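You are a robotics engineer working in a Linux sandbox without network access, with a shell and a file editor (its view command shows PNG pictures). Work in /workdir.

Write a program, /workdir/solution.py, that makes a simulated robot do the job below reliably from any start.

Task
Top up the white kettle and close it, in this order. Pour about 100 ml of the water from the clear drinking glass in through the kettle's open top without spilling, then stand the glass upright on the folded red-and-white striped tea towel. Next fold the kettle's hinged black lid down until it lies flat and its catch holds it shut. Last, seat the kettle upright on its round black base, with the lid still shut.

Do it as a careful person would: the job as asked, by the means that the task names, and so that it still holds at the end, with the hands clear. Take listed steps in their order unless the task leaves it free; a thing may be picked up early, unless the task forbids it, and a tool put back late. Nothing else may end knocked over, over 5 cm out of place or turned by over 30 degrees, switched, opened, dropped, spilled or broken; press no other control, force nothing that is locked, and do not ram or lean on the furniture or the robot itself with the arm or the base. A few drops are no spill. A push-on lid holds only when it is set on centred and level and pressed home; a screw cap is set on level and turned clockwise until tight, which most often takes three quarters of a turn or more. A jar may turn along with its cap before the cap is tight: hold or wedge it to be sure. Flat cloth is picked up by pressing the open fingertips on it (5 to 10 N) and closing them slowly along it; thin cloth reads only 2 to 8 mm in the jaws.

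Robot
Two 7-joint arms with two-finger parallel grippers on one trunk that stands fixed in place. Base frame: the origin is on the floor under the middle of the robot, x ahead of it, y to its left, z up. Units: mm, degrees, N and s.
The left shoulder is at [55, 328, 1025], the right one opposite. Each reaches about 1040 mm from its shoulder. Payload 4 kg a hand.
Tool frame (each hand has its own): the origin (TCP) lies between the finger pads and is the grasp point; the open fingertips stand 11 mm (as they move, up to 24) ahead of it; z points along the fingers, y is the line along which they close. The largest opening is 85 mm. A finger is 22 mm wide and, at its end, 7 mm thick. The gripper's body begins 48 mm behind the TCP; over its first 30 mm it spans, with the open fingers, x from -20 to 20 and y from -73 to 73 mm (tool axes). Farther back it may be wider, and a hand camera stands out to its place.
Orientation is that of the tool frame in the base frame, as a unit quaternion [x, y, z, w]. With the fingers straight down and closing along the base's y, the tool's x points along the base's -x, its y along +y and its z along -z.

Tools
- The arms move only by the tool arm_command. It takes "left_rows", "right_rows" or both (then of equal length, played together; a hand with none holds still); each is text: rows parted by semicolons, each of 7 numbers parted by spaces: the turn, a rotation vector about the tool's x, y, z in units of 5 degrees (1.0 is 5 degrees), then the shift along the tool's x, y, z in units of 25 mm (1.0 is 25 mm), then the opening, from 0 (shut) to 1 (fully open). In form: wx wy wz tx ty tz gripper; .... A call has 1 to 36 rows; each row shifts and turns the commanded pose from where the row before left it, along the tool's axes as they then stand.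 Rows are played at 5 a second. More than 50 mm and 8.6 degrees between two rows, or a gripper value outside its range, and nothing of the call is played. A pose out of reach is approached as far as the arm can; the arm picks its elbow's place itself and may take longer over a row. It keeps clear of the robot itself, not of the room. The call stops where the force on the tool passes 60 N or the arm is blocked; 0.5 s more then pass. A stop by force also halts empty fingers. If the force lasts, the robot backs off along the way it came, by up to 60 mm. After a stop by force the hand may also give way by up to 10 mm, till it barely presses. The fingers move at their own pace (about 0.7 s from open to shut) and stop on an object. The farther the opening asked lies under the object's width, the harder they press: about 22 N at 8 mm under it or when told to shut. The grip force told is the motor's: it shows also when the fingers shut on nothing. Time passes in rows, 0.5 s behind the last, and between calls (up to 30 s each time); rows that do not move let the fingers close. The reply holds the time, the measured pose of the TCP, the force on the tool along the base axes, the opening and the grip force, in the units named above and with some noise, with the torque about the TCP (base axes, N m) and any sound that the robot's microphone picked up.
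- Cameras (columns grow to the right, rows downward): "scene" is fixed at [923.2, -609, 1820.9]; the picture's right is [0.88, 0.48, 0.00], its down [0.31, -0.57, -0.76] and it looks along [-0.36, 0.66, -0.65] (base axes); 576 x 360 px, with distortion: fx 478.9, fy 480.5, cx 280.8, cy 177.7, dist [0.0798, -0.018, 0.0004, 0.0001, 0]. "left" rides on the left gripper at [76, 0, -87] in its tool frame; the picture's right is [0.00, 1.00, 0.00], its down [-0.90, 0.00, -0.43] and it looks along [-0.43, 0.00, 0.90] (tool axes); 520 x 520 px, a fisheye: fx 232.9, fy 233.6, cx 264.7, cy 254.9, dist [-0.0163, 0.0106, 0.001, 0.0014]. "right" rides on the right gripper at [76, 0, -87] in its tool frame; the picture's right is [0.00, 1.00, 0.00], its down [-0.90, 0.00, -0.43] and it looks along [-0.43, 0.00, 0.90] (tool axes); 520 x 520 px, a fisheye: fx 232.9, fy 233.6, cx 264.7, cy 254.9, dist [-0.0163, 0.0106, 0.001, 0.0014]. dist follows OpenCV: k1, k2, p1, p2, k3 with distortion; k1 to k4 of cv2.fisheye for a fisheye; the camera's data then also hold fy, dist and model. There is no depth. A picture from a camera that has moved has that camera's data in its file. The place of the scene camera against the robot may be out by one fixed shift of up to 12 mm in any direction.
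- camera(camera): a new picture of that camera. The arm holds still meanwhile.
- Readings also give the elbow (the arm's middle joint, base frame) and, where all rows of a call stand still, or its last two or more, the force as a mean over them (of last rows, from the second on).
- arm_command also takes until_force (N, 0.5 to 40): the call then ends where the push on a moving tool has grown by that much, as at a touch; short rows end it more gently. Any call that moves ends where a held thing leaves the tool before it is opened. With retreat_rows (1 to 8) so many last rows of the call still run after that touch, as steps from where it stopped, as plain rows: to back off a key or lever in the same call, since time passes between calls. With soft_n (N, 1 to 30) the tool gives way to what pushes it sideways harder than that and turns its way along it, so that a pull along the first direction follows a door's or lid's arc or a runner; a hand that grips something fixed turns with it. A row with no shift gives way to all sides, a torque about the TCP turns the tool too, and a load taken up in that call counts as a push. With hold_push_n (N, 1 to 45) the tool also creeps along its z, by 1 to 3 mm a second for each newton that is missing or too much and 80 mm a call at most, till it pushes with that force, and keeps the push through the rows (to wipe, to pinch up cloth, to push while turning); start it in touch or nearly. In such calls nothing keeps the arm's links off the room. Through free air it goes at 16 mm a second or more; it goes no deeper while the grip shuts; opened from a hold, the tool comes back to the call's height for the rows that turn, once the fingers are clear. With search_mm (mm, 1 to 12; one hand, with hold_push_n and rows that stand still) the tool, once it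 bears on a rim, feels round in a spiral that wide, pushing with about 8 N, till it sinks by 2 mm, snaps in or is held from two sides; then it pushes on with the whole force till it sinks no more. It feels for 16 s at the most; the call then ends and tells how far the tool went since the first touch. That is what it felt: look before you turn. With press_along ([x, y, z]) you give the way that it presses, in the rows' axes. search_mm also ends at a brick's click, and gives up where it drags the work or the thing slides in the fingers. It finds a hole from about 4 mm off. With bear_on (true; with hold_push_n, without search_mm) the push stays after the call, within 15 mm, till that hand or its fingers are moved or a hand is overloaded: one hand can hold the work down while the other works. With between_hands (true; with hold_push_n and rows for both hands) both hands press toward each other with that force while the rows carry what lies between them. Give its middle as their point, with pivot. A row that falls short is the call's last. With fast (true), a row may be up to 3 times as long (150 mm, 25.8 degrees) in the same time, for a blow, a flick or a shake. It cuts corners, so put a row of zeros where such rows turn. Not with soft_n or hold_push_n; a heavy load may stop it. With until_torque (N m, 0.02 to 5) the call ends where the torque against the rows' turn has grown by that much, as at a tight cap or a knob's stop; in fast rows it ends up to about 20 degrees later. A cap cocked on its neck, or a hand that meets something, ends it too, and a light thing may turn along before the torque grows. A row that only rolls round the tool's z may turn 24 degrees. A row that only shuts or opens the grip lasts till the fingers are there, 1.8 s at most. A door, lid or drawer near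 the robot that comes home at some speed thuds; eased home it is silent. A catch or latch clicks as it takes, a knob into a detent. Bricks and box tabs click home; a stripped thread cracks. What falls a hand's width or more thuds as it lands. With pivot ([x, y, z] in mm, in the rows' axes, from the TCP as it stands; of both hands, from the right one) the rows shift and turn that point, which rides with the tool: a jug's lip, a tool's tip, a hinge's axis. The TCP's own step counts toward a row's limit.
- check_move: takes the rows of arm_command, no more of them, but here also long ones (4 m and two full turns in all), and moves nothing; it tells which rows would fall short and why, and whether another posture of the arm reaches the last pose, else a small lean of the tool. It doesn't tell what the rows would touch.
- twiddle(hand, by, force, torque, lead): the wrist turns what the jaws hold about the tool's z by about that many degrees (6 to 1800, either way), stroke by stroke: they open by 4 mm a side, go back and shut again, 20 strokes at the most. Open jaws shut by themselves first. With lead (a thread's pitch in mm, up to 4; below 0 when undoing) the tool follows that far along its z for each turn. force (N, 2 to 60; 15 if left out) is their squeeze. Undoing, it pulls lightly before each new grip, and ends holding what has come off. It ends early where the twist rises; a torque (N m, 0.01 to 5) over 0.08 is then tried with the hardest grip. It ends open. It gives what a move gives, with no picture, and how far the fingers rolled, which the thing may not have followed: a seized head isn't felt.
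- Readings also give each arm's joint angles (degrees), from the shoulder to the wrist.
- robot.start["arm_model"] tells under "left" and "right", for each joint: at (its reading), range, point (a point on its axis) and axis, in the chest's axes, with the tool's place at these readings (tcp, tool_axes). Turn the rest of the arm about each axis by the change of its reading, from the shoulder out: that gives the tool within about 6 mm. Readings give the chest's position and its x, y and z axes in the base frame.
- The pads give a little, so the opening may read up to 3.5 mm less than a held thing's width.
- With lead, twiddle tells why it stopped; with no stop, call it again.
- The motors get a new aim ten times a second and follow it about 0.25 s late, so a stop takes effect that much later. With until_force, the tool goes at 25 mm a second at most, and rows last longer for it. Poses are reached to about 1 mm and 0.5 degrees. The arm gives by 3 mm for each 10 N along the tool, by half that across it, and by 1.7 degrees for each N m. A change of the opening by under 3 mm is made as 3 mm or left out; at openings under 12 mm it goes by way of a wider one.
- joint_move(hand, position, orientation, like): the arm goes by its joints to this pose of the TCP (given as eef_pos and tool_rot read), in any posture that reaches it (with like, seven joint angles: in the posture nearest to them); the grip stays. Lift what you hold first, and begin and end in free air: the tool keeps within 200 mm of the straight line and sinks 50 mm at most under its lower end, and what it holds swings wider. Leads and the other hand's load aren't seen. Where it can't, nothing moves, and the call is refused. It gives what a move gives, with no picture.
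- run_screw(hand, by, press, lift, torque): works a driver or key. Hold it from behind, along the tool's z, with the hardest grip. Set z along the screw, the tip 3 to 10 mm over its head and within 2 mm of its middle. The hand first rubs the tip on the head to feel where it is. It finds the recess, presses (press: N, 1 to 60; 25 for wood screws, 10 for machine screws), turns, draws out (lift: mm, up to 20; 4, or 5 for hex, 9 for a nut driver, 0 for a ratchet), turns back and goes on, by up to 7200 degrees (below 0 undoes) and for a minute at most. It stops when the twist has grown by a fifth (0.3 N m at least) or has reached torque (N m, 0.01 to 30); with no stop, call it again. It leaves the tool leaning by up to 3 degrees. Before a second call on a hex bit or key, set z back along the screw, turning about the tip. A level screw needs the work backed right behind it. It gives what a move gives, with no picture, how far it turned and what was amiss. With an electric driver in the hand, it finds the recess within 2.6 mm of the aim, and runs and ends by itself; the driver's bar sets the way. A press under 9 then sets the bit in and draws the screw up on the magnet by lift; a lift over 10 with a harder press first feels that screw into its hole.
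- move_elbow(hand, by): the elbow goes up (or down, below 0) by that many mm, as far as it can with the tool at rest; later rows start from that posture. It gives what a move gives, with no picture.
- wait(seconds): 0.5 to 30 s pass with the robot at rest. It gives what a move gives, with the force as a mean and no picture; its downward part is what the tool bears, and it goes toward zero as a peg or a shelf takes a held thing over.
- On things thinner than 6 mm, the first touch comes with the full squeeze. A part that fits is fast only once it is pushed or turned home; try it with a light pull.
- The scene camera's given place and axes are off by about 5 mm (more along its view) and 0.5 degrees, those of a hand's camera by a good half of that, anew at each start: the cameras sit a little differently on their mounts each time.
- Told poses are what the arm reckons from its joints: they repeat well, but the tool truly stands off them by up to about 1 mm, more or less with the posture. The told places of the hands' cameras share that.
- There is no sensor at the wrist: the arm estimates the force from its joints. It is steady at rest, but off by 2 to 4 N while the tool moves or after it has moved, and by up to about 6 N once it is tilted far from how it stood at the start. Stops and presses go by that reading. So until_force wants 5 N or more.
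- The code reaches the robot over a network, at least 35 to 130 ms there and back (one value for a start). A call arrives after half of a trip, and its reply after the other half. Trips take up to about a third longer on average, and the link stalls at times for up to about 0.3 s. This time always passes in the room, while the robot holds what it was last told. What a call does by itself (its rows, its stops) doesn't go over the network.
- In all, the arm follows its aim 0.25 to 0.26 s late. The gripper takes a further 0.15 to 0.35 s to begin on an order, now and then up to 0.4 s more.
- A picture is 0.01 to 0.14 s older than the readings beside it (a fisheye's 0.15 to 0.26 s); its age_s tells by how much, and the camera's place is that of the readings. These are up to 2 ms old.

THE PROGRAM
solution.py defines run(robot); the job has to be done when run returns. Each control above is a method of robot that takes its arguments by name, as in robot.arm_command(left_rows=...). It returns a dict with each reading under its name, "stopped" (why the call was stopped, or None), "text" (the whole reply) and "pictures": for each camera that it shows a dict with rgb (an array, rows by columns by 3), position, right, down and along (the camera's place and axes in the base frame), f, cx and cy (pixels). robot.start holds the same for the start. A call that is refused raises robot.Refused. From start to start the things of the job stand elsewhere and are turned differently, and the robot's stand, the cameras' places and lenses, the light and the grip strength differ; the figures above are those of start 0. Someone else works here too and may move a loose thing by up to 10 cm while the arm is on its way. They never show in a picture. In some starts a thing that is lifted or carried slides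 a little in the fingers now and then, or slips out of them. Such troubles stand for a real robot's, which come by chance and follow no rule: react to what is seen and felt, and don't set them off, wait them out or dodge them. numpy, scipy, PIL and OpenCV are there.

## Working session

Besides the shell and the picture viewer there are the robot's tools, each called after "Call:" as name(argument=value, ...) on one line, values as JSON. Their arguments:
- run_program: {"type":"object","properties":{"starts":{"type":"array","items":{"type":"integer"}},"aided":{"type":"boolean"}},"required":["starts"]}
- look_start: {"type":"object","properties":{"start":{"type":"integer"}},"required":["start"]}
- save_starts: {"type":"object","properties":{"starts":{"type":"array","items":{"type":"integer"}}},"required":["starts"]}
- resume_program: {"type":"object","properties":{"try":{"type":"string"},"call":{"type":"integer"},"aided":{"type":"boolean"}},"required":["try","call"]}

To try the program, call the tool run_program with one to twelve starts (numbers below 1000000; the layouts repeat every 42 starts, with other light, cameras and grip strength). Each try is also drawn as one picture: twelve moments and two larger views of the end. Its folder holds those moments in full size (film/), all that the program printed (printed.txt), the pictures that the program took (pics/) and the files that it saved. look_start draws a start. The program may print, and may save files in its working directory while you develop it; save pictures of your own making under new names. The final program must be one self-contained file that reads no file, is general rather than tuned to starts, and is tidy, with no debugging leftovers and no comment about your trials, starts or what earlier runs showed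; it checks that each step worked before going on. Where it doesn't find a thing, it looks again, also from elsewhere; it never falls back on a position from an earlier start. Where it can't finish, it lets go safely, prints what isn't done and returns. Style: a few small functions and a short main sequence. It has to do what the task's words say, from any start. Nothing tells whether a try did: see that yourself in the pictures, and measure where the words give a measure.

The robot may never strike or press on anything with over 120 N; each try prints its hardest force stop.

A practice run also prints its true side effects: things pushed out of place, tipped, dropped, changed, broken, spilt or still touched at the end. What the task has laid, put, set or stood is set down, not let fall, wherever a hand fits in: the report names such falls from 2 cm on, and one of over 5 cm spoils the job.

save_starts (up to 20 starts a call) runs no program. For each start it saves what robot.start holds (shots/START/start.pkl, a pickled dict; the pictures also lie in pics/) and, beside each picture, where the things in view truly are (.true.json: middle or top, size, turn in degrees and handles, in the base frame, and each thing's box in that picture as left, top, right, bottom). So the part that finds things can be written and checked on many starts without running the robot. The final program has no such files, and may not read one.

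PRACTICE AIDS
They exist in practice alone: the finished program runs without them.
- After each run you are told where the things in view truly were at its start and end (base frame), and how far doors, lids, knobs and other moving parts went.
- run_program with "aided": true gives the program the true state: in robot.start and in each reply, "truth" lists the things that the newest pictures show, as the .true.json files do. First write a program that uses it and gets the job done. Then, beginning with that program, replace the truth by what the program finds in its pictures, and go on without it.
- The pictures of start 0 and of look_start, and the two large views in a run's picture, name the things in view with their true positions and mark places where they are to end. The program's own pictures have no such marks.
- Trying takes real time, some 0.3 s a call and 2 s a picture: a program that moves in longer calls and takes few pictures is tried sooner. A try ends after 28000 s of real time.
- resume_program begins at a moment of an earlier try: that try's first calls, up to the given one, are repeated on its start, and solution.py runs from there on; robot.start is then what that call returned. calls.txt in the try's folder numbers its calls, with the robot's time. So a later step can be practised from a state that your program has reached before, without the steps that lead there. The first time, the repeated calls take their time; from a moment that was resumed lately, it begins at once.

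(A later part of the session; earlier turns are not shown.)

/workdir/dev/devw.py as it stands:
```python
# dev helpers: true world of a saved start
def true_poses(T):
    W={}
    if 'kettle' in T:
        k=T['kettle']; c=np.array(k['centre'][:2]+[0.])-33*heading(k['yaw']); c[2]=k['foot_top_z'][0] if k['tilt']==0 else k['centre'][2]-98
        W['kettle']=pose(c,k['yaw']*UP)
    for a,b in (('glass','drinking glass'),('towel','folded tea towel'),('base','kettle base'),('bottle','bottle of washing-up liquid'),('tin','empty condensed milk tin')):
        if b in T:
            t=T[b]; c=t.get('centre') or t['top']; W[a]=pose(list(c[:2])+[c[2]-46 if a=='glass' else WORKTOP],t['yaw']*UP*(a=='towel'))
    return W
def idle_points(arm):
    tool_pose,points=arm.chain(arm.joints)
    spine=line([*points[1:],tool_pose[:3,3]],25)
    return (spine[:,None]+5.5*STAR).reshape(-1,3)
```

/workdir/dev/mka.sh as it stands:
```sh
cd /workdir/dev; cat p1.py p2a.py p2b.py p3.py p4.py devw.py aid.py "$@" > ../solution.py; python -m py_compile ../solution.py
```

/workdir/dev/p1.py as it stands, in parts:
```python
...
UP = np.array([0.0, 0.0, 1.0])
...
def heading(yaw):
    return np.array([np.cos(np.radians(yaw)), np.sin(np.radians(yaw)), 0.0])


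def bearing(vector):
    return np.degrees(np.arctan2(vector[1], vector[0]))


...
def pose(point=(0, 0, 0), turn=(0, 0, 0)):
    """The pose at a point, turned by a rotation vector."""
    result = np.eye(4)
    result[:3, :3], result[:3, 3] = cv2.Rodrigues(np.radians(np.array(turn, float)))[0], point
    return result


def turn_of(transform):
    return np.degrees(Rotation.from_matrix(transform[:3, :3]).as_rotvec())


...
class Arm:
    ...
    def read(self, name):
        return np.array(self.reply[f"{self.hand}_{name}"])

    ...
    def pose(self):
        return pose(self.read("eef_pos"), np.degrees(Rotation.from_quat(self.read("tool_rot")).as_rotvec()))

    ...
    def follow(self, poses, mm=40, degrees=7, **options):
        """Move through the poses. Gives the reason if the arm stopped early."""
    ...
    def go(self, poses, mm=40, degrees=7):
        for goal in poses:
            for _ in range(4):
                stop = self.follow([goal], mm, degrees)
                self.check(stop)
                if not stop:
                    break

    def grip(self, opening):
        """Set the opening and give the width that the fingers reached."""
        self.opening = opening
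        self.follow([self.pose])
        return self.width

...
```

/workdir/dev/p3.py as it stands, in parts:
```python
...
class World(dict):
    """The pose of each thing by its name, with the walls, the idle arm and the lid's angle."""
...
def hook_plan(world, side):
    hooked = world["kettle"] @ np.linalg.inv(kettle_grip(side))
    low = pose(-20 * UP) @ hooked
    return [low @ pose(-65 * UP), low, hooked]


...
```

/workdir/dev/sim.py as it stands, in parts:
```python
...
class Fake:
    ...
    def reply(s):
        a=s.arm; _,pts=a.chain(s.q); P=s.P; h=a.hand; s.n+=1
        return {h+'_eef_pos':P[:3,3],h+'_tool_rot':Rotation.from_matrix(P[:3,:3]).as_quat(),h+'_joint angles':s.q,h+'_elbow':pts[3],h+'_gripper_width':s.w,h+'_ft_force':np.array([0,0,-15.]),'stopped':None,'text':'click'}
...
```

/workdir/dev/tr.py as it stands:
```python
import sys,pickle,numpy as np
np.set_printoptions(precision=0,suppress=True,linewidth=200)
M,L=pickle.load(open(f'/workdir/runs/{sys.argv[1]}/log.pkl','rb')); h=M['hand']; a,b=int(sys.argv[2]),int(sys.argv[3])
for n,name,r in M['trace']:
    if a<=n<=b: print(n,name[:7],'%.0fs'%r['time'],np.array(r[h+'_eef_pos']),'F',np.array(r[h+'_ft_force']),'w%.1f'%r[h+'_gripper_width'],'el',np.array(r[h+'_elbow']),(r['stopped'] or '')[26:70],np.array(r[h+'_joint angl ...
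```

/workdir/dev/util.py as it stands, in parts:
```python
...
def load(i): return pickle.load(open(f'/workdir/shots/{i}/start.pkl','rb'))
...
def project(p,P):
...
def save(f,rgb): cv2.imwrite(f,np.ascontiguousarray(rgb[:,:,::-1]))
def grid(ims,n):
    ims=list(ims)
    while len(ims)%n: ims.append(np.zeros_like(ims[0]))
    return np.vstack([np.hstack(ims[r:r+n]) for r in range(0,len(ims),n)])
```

```bash
cd /workdir/dev; python tr.py 023_start13 112 130;  python tr.py 023_start6 165 180; python tr.py 023_start12 135 160; cat > dbg3.py <<'E'
import sys,pickle
for f in('p1','p2a','p2b','p3','devw'): exec(open(f+'.py').read())
np.set_printoptions(precision=2,suppress=True,linewidth=200)
for d in sys.argv[1:]:
    M,L=pickle.load(open(f'/workdir/runs/{d}/log.pkl','rb')); T=L[-1]['all']; print(d,[(round(bearing(n),1),round(x)) for n,x in zip(*M['walls'])],T.get('top kitchen unit drawer',{}).get('centre'))
E
python dbg3.py 023_start6 023_start8 023_start12 023_start13 022_start21 022_start0
```

```text
113 joint_m 170s [ 741.  -72. 1036.] F [0. 2. 2.] w85.2 el [ 274.  129. 1326.]  
114 joint_m 171s [ 764. -110. 1033.] F [-0.  3.  1.] w85.2 el [ 288.  103. 1296.]  
115 joint_m 173s [ 788. -148. 1029.] F [-0.  1.  1.] w85.2 el [ 306.   87. 1264.]  
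116 wait 174s [ 788. -148. 1029.] F [0. 1. 1.] w85.2 el [ 306.   87. 1264.]  
119 arm_com 176s [ 787. -148. 1030.] F [0. 1. 1.] w85.2 el [ 306.   87. 1265.]  
120 arm_com 177s [ 851. -158. 1018.] F [-1.  1.  2.] w85.2 el [ 341.   81. 1214.]  
121 arm_com 179s [ 852. -160. 1029.] F [-1.  3. -6.] w84.3 el [ 340.   82. 1218.]  
122 arm_com 180s [ 851. -161. 1034.] F [-1.  0.  1.] w65.1 el [ 339.   83. 1221.]  
123 arm_com 183s [ 815. -137. 1035.] F [ 2.  2. -1.] w66.0 el [ 319.   96. 1260.] d): the held thing left the tool; the comman 
165 joint_m 243s [ 766.    4. 1030.] F [-3. -0. -0.] w85.1 el [ 321.   56. 1208.]  
166 wait 245s [ 766.    4. 1030.] F [-2. -0. -0.] w85.1 el [ 321.   56. 1209.]  
169 arm_com 246s [ 766.    4. 1029.] F [-2. -0. -0.] w85.1 el [ 321.   56. 1208.]  
170 arm_com 248s [ 819.   40. 1018.] F [-2. -2. -1.] w85.1 el [ 352.   75. 1189.]  
171 arm_com 249s [ 820.   39. 1031.] F [-2. -0. -9.] w84.1 el [ 350.   77. 1195.]  
172 arm_com 251s [ 820.   39. 1035.] F [-2. -1. -5.] w64.4 el [ 350.   77. 1196.] d): the held thing left the tool; the comman 
173 arm_com 252s [ 820.   37. 1034.] F [ -2.  -1. -10.] w64.4 el [ 350.   77. 1195.]  
174 arm_com 256s [ 827.   31. 1029.] F [-1. -2. -6.] w64.4 el [ 359.   75. 1176.] nd): the arm was blocked (hand on something  
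135 wait 200s [ 834.  405. 1134.] F [  2.  -2. -17.] w63.1 el [ 318.   81. 1245.]  
138 arm_com 201s [ 834.  405. 1141.] F [  1.  -1. -17.] w63.1 el [ 317.   82. 1248.]  
139 wait 202s [ 834.  405. 1141.] F [  1.  -1. -17.] w63.1 el [ 317.   82. 1247.]  
142 arm_com 207s [ 837.  402. 1054.] F [  0.  -0. -15.] w63.1 el [ 337.   50. 1173.]  
143 wait 208s [ 837.  402. 1054.] F [  1.  -1. -15.] w63.1 el [ 337.   50. 1173.]  
146 arm_com 211s [ 833.  405. 1050.] F [ 1. -3. -9.] w65.2 el [ 337.   46. 1165.]  
147 arm_com 212s [ 833.  406. 1037.] F [ 2. -2. -2.] w85.2 el [ 340.   47. 1162.]  
148 arm_com 213s [ 833.  404. 1034.] F [ 1. -2. -1.] w85.2 el [ 340.   46. 1160.]  
149 arm_com 216s [ 784.  365. 1046.] F [ 1. -2.  0.] w85.2 el [ 290.   10. 1174.]  
150 wait 217s [ 784.  365. 1046.] F [ 1. -3.  0.] w85.2 el [ 290.   10. 1174.]  
023_start6 [(np.float64(0.0), 1105), (np.float64(89.5), 541)] [725.0, 249.0, 787.0]
023_start8 [(np.float64(0.5), 1157), (np.float64(89.0), 497)] [775.0, 199.0, 787.0]
023_start12 [(np.float64(0.0), 1110), (np.float64(90.5), 478)] [725.0, 199.0, 787.0]
023_start13 [(np.float64(0.5), 1113), (np.float64(90.5), 479)] [725.0, 199.0, 787.0]
022_start21 [(np.float64(0.0), 1157), (np.float64(90.0), 530)] [775.0, 249.0, 787.0]
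022_start0 [(np.float64(0.0), 1106), (np.float64(89.0), 495)] [725.0, 199.0, 787.0]
```

```bash
cd /workdir/dev; python - <<'E'
import pickle,cv2,numpy as np
from util import *
ims=[]
for d in ('023_start12','023_start8'):
    M,L=pickle.load(open(f'/workdir/runs/{d}/log.pkl','rb'))
    S=[l for l in L if 'seat_kettle' in l['where']]
    b=np.array(S[0]['all']['kettle base']['centre'])
    sel=S[:2]+S[-6:] if d.endswith('12') else S[:2]+[L[0],L[3]]
    for l in sel:
        u,v=project(l['pic'],b+[0,0,20]); r=55 if l['cam']=='scene' else 130
        im=cv2.getRectSubPix(l['pic']['rgb'],(2*r,2*r),(float(u),float(v)))
        im=(255*(im/255.)**0.6).astype(np.uint8)
        ims.append(cv2.resize(im,(390,390),interpolation=cv2.INTER_CUBIC))
save('v.png',grid(ims,4))
E
```

```text
(no output)
```

View /workdir/dev/v.png

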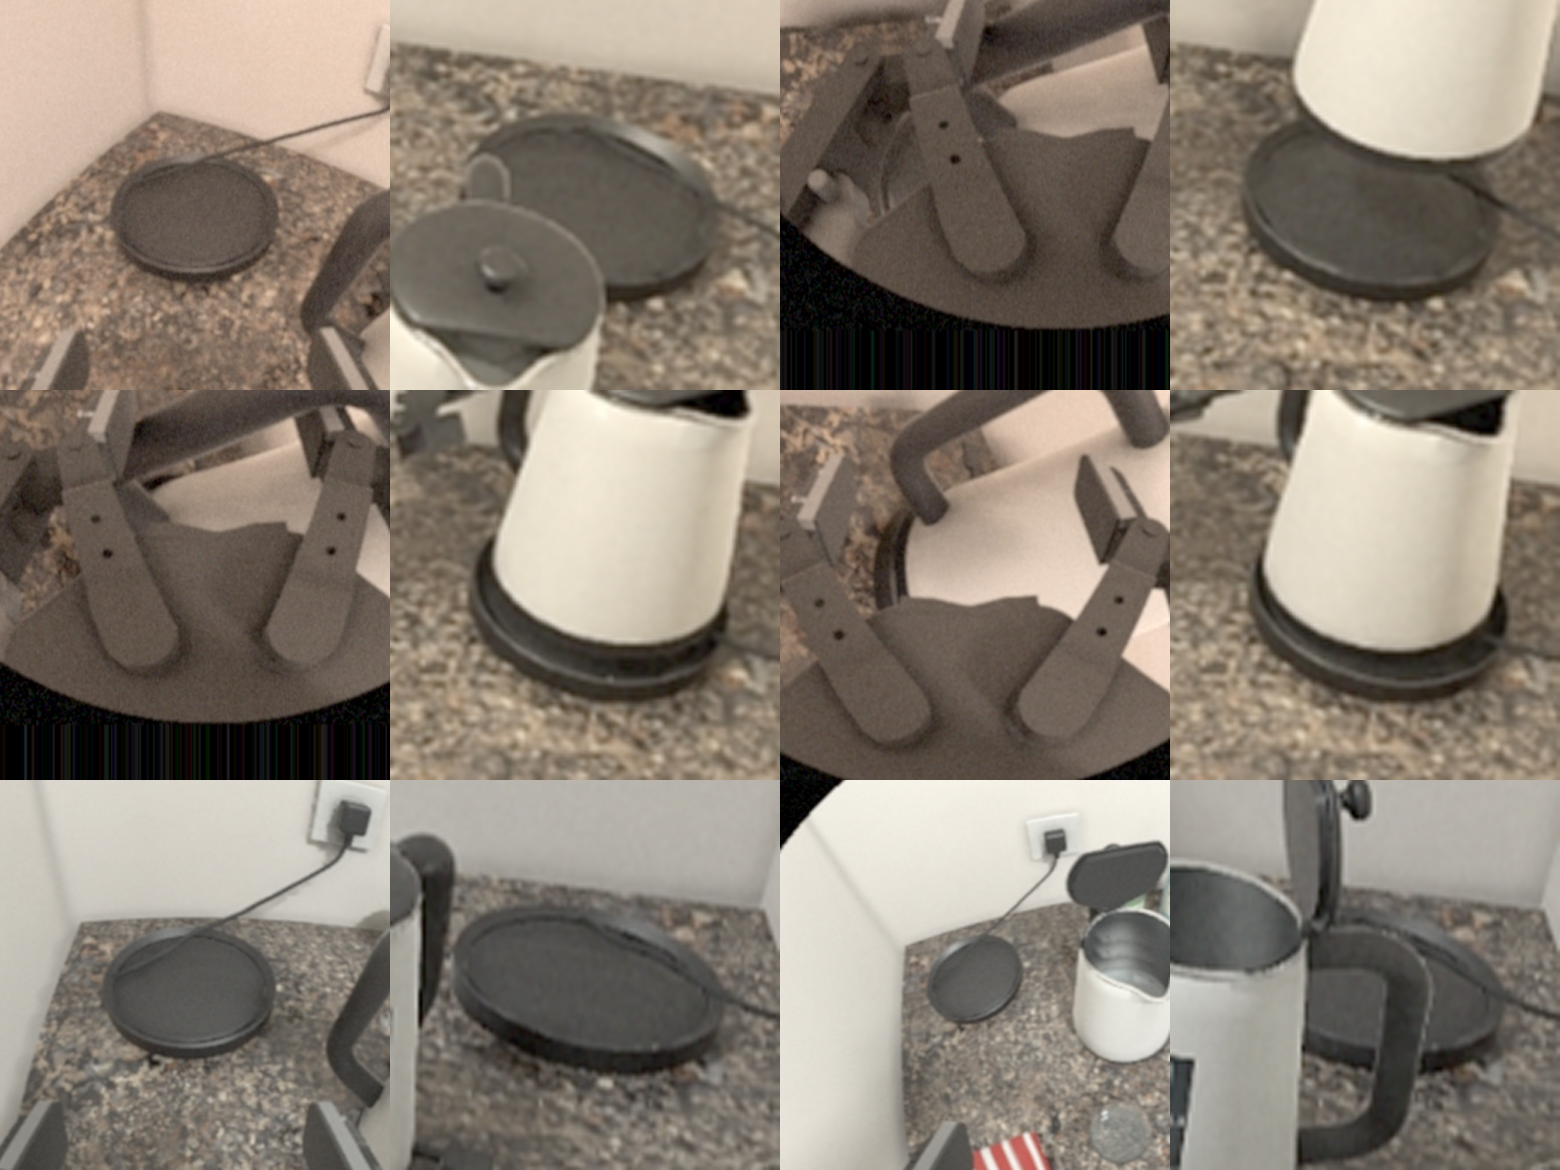

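```bash
cd /workdir/dev; cat > hang.py <<'E'
import sys,pickle,glob
for f in('p1','p2a','p2b','p3','devw'): exec(open(f+'.py').read())
np.set_printoptions(precision=1,suppress=True,linewidth=200)
for d in sum((sorted(glob.glob('/workdir/runs/'+a)) for a in sys.argv[1:]),[]):
    try: M,L=pickle.load(open(d+'/log.pkl','rb'))
    except Exception: continue
    h=M['hand']
    for l in L:
        if l['cam']=='scene' and l.get('load') and l['load'][0]=='kettle':
            r=l['last']; P=pose(r[h+'_eef_pos'],np.degrees(Rotation.from_quat(r[h+'_tool_rot']).as_rotvec())); K=P@l['load'][1]; k=l['all']['kettle']; lid=l['all']['kettle lid']
            Ki=np.linalg.inv(K); c=(Ki@[*k['centre'],1])[:3]-[33,0,98]; t=(Ki@[*lid['centre'],1])[:3]-[4.7,0,199]
            side=np.sign(bearing(np.linalg.inv(l['load'][1])[:3,2]))
            print(d[-11:],'side',side,'w',r[h+'_gripper_width'],'F',r[h+'_ft_force'][2],'nominal tilt (kettle frame)',turn_of(pose(turn=-bearing(K[:3,0])*UP)@K)[:2],'true tilt',k['tilt'],'dyaw %.1f'%((k['yaw']-bearing(K[:3,0])+180)%360-180),'centre',c,'lid',t)
E
python hang.py '01[789]*' '02*'; python - <<'E'
import pickle
M,L=pickle.load(open('/workdir/runs/023_start12/log.pkl','rb')); print(L[-5]['all']['kettle'],L[-5]['all']['kettle base'],L[-5]['all']['kettle base cord'])
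E
```

```text
022_start15 side 1.0 w 65.3 F -14.4 nominal tilt (kettle frame) [-0.1 -0.1] true tilt 2 dyaw 3.0 centre [1.5 1.8 5.5] lid [6.6 0.9 6.5]
022_start15 side 1.0 w 65.6 F -14.6 nominal tilt (kettle frame) [-0.2 -2.9] true tilt 0 dyaw 3.1 centre [1.4 2.7 6. ] lid [7.3 1.5 6.3]
022_start15 side 1.0 w 65.6 F -15.1 nominal tilt (kettle frame) [-0.1  0.3] true tilt 3 dyaw 3.0 centre [2.2 2.6 5.7] lid [6.  1.1 6.6]
022_start21 side -1.0 w 65.2 F -18.3 nominal tilt (kettle frame) [-0.5 -0.3] true tilt 1 dyaw -3.8 centre [ 1.3 -0.7  5.5] lid [5.7 1.1 5.7]
022_start21 side -1.0 w 66.1 F -10.7 nominal tilt (kettle frame) [ 0.3 -2.8] true tilt 1 dyaw -4.9 centre [ 3.1 -1.3  4.1] lid [7.7 2.3 5.3]
022_start21 side -1.0 w 66.1 F -10.7 nominal tilt (kettle frame) [-0.1 -0.2] true tilt 2 dyaw -6.3 centre [3.2 0.7 4.4] lid [8.3 3.7 5.5]
023_start12 side -1.0 w 62.8 F -15.7 nominal tilt (kettle frame) [ 0.1 -0.3] true tilt 2 dyaw -0.8 centre [-0.3 -5.2  7. ] lid [ 4.6 -4.3  8.1]
023_start12 side -1.0 w 63.1 F -16.7 nominal tilt (kettle frame) [ 0.1 -3.1] true tilt 1 dyaw -1.7 centre [-0.  -5.3  6.6] lid [ 4.6 -4.2  7.1]
023_start12 side -1.0 w 63.1 F -17.2 nominal tilt (kettle frame) [ 0.1 -0.1] true tilt 2 dyaw -1.5 centre [-0.9 -4.9  6.5] lid [ 4.7 -3.7  7.5]
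{'name': 'kettle', 'centre': [894.0, 334.0, 1117.0], 'size': [219.0, 156.0, 196.0], 'yaw': 129.0, 'tilt': 2, 'foot_top_z': [1015.0, 1220.0], 'handles': [[834.0, 407.0, 1128.0]]} {'name': 'kettle base', 'top': [910.0, 306.0, 927.0], 'size': [179.0, 179.0, 23.0], 'yaw': 8.0, 'centre': [910.0, 306.0, 921.0], 'tilt': 0, 'foot_top_z': [910.0, 933.0]} {'name': 'kettle base cord', 'centre': [990.0, 266.0, 978.0], 'corners': [[1076.0, 140.0, 1050.0], [1076.0, 140.0, 1050.0], [905.0, 396.0, 920.0], [898.0, 397.0, 918.0]], 'top_z': 1050.0}
```

```bash
cd /workdir/dev; cat > x1.py <<'E'

def _real(robot):
    M,L=pickle.load(open('/workdir/runs/023_start13/log.pkl','rb')); st=dict(M['start']); st.update(robot.start); robot.start=st
    arm=Arm(robot,M['hand']); world=World(M['walls'],M['idle']); robot.camera(camera='scene'); world.update(true_poses(TRUTH)); META['hand']=arm.hand
    def show(t):
        robot.camera(camera='scene'); k=TRUTH['kettle']; print(t,arm.pose[:3,3],'w',arm.width,'F',arm.read('ft_force'),k['centre'],k['yaw'],k['tilt'],(arm.reply['stopped'] or '')[25:60])
    plan=hook_plan(world,1); plan=[p@pose(5*UP) for p in plan]; plan[2]=pose(-6*UP)@plan[2]
    arm.go(plan[:2],12); arm.go(plan[2:],5); show('hooked')
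    arm.grip(60); show('squeezed')
    inward=heading(bearing(arm.shoulder-plan[2][:3,3]))
    for d in (50,100,150,200):
        arm.follow([pose(d*inward)@plan[2]],6); show(d)
    top=pose(200*inward)@plan[2]
    arm.follow([pose(25*UP)@top],6); show('up')
    for w in (63,66,69): arm.grip(w); show(w)
    arm.follow([pose(95*UP)@top],6); show('up')
E
sh mka.sh x1.py
```

```text
(no output)
```

Call:
resume_program(try="023_start13", call=116, aided=true)

```text
start 13: the program ran to its end; ended at 204 s after 25 calls; force stops 0; side effects: kettle is still touched; picture: runs/024_start13/film.png
truly, at the start (base frame, mm): drinking glass middle [656.0, -9.0, 956.0], turned 131.0 degrees; kettle middle [862.0, -67.0, 1008.0], turned -100.0 degrees; folded tea towel middle [606.0, 317.0, 918.0], turned 131.0 degrees; kettle lid middle [859.0, -88.0, 1166.0], turned to 81.8 degrees (shut 0.0, open 82.0); kettle base top [889.0, 242.0, 927.0], turned 120.0 degrees
truly, at the end (base frame, mm): drinking glass middle [607.0, 317.0, 973.0], turned 131.0 degrees; kettle middle [733.0, 15.0, 1102.0], turned -129.0 degrees; folded tea towel middle [606.0, 317.0, 918.0], turned 132.0 degrees; kettle lid middle [760.0, 26.0, 1202.0], turned to -0.0 degrees (shut 0.0, open 82.0); kettle switch middle [637.0, 65.0, 1039.0], turned to -0.0 degrees (shut 0.0, open 14.0); washing-up liquid cap middle [1008.0, -69.0, 1091.0], turned -90.0 degrees; bottle of washing-up liquid middle [1008.0, -69.0, 1002.0], turned -90.0 degrees; kettle base cord middle [998.0, 105.0, 958.0]; empty condensed milk tin middle [1030.0, 30.0, 951.0], turned -180.0 degrees; kettle base middle [889.0, 242.0, 921.0], turned -150.0 degrees; top kitchen unit drawer middle [725.0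, 199.0, 787.0], slid to 0.0 (shut 0.0, open 475.0); plug middle [1022.0, -243.0, 926.0], turned -90.0 degrees; kettle base plug middle [1088.0, 140.0, 1080.0], turned -90.0 degrees
truly, parts that move: kettle lid turns from 0 (shut) to 82 (open) degrees: 81.8 at the start, -0 to 81.8 on the way, -0 at the end; kettle switch turns from 0 (shut) to 14 (open) degrees: 0 at the start, 0 to 0 on the way, -0 at the end; top kitchen unit drawer slides from 0 (shut) to 475 (open) mm: 0 at the start, 0 to 0 on the way, 0 at the end; second kitchen unit drawer slides from 0 (shut) to 475 (open) mm: 0 at the start, 0 to 0 on the way, 0 at the end; tap spout turns from 0 (shut) to 60 (open) degrees: 0 at the start, 0 to 0 on the way, 0 at the end; tap lever turns from 0 (shut) to 40 (open) degrees: -0 at the start, -0 to -0 on the way, -0 at the end
hooked [ 854.8 -159.8 1027.7] w 84.9 F [-0.8  2.  -5.4] [862.0, -67.0, 1008.0] -100.0 0 
squeezed [ 855.5 -161.  1032.5] w 62.7 F [-0.4  0.3  1.6] [864.0, -70.0, 1008.0] -98.0 1 
50 [ 813.3 -132.3 1028.9] w 62.1 F [ 1.8 -1.8  1.7] [845.0, -46.0, 1010.0] -111.0 3 
100 [ 771.2 -107.8 1029.2] w 61.2 F [ 1.1  1.3 -2.4] [800.0, -20.0, 1010.0] -109.0 3 
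150 [ 728.6  -79.  1033.3] w 63.9 F [ 0.1  3.3 -9.8] [746.0, 9.0, 1009.0] -104.0 1 
200 [ 685.5  -54.9 1032.5] w 63.9 F [ 1.7  0.4 -1.3] [716.0, 32.0, 1009.0] -111.0 2 
up [ 685.7  -54.9 1058.5] w 63.6 F [ -0.5   0.7 -14.3] [707.0, 35.0, 1039.0] -105.0 4 
63 [ 685.1  -54.8 1055.8] w 66.0 F [-0.8  1.4 -7.8] [710.0, 33.0, 1031.0] -108.0 3 
66 [ 685.7  -55.4 1051. ] w 64.8 F [-0.5  1.4 -6.4] [726.0, 22.0, 1018.0] -122.0 7 
69 [ 685.4  -55.  1054.4] w 68.1 F [ 0.2  0.9 -2.3] [728.0, 19.0, 1019.0] -126.0 8 
up [ 684.4  -58.  1128.9] w 68.1 F [ -0.1   1.  -14.4] [733.0, 15.0, 1102.0] -129.0 8 
 END [-135.2 -201.4] z 77.0 tilt 8
```

```bash
cd /workdir/dev; cat > slides.py <<'E'
import sys,pickle,glob
for f in('p1','p2a','p2b','p3','devw'): exec(open(f+'.py').read())
np.set_printoptions(precision=0,suppress=True,linewidth=200)
for d in sum((sorted(glob.glob('/workdir/runs/'+a)) for a in sys.argv[1:]),[]):
    try: M,L=pickle.load(open(d+'/log.pkl','rb'))
    except Exception: continue
    h=M['hand']; out=[]
    for l in L:
        r=l['last']
        if l['cam']!='scene' and 60<r[h+'_gripper_width']<80 and l['where'][0] in('take_glass','pour','stand_glass'):
            P=pose(r[h+'_eef_pos'],np.degrees(Rotation.from_quat(r[h+'_tool_rot']).as_rotvec())); g=l['all']['drinking glass']
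            c=(np.linalg.inv(P)@[*g['centre'],1])[:3]; out.append('%s%s t%d w%.0f'%(l['where'][0][0],c,g['tilt'],r[h+'_gripper_width']))
    if out and max(abs(float(o.split('[')[1].split()[0])) for o in out)>6: print(d[-11:],*out)
E
python slides.py '01[789]*' '02*'; python tr.py 022_start21 68 84
```

```text
/017_start0 t[-7. -0.  9.] t0 w76 p[-29.   0.  13.] t1 w78 p[-27.  -1.  12.] t65 w78 p[-28.  -1.  12.] t3 w78 s[-27.  -1.  12.] t2 w78
/017_start3 t[-7. -1.  9.] t0 w74 p[-8. -0.  8.] t0 w74 p[-7.  1.  8.] t66 w74 p[-8. -0.  8.] t0 w74 s[-8. -1.  8.] t0 w74
/018_start0 t[-7. -0.  8.] t1 w76 p[-7. -0.  8.] t0 w76 p[-8. -1.  8.] t66 w76 p[-8. -0.  8.] t1 w76 s[-7.  0.  9.] t0 w76
018_start10 t[-7.  0.  8.] t0 w75 p[-8.  0.  8.] t0 w75 p[-12.   0.   9.] t65 w75 p[-12.   1.   9.] t1 w75 s[-6. -0.  8.] t1 w74
/019_start0 t[-7.  0.  8.] t0 w75 p[-36.  -1.  14.] t1 w77 p[-34.   0.  -9.] t69 w77 p[-35.  -0. -10.] t28 w77 s[-35.  -0.  -7.] t25 w77
019_start19 t[-7.  1.  9.] t0 w75 p[-5. -1.  9.] t0 w75 p[-7. -2. 10.] t65 w75 p[-5. -1.  9.] t1 w75 s[-7.  0.  9.] t0 w75
/019_start2 t[-6. -1.  8.] t0 w76 p[-6. -0.  8.] t0 w76 p[-7.  0.  9.] t66 w75 p[-8. -1.  8.] t1 w75 s[-18.  -0.  12.] t0 w76
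/020_start1 t[ 3. -1.  6.] t0 w73 p[1. 0. 6.] t1 w73 p[2. 0. 6.] t30 w73 p[ 3. -1.  6.] t68 w73 p[2. 0. 6.] t31 w73 p[8. 0. 5.] t1 w73 s[13. -1.  4.] t1 w72
/020_start4 t[ 3. -1.  6.] t0 w74 p[ 9. -0.  5.] t1 w73 p[9. 0. 5.] t30 w73 p[12. -1.  4.] t68 w72 p[17. -0.  4.] t30 w72 p[17. -0.  3.] t1 w72 s[16.  0.  3.] t2 w72
022_start21 t[-26.  -1.  11.] t1 w76 p[-35.   0.  15.] t0 w77 p[-35.  -0.  16.] t0 w77 p[-35.  -0.  15.] t30 w77 p[-34.  -0.  16.] t68 w77 p[-33.  -1.  16.] t29 w77 p[-32.  -1.  13.] t6 w77 s[-34.  -1.   5.] t6 w77
023_start13 t[2. 0. 6.] t1 w73 p[ 3. -0.  6.] t0 w73 p[ 3. -0.  6.] t30 w73 p[ 3. -0.  6.] t68 w73 p[ 2. -0.  5.] t30 w73 p[3. 0. 6.] t0 w73 s[ 8. -1.  5.] t0 w73
70 arm_com 121s [618. -11. 964.] F [ 2. -0. -1.] w85.1 el [ 308.  218. 1346.]  
71 arm_com 123s [679. -61. 954.] F [ 0.  0. -1.] w85.1 el [ 330.  196. 1318.]  
72 arm_com 125s [680. -61. 954.] F [ 2. -1.  2.] w74.3 el [ 331.  196. 1317.]  
73 arm_com 129s [ 678.  -63. 1003.] F [-0. -0. -4.] w76.3 el [ 302.  214. 1349.]  
74 wait 130s [ 678.  -63. 1003.] F [-0. -0. -4.] w76.3 el [ 302.  214. 1349.]  
76 joint_m 133s [ 677.  -50. 1030.] F [ 1. -1. -4.] w76.3 el [ 267.  199. 1367.]  
77 joint_m 136s [ 676.  -38. 1057.] F [ 2.  0. -4.] w76.9 el [ 236.  182. 1377.]  
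78 joint_m 138s [ 674.  -26. 1084.] F [ 1. -0. -4.] w77.2 el [ 216.  167. 1380.]  
79 joint_m 140s [ 672.  -15. 1112.] F [-0. -1. -4.] w77.2 el [ 211.  152. 1375.]  
80 joint_m 141s [ 671.   -2. 1139.] F [ 2.  0. -5.] w77.2 el [ 215.  132. 1362.]  
81 joint_m 143s [ 670.    9. 1165.] F [ 1.  0. -4.] w77.2 el [ 228.  106. 1339.]  
82 joint_m 144s [ 669.   22. 1192.] F [ 1. -1. -5.] w77.2 el [ 249.   78. 1304.]  
83 wait 145s [ 669.   22. 1193.] F [ 1. -1. -5.] w77.2 el [ 248.   78. 1304.]  
```

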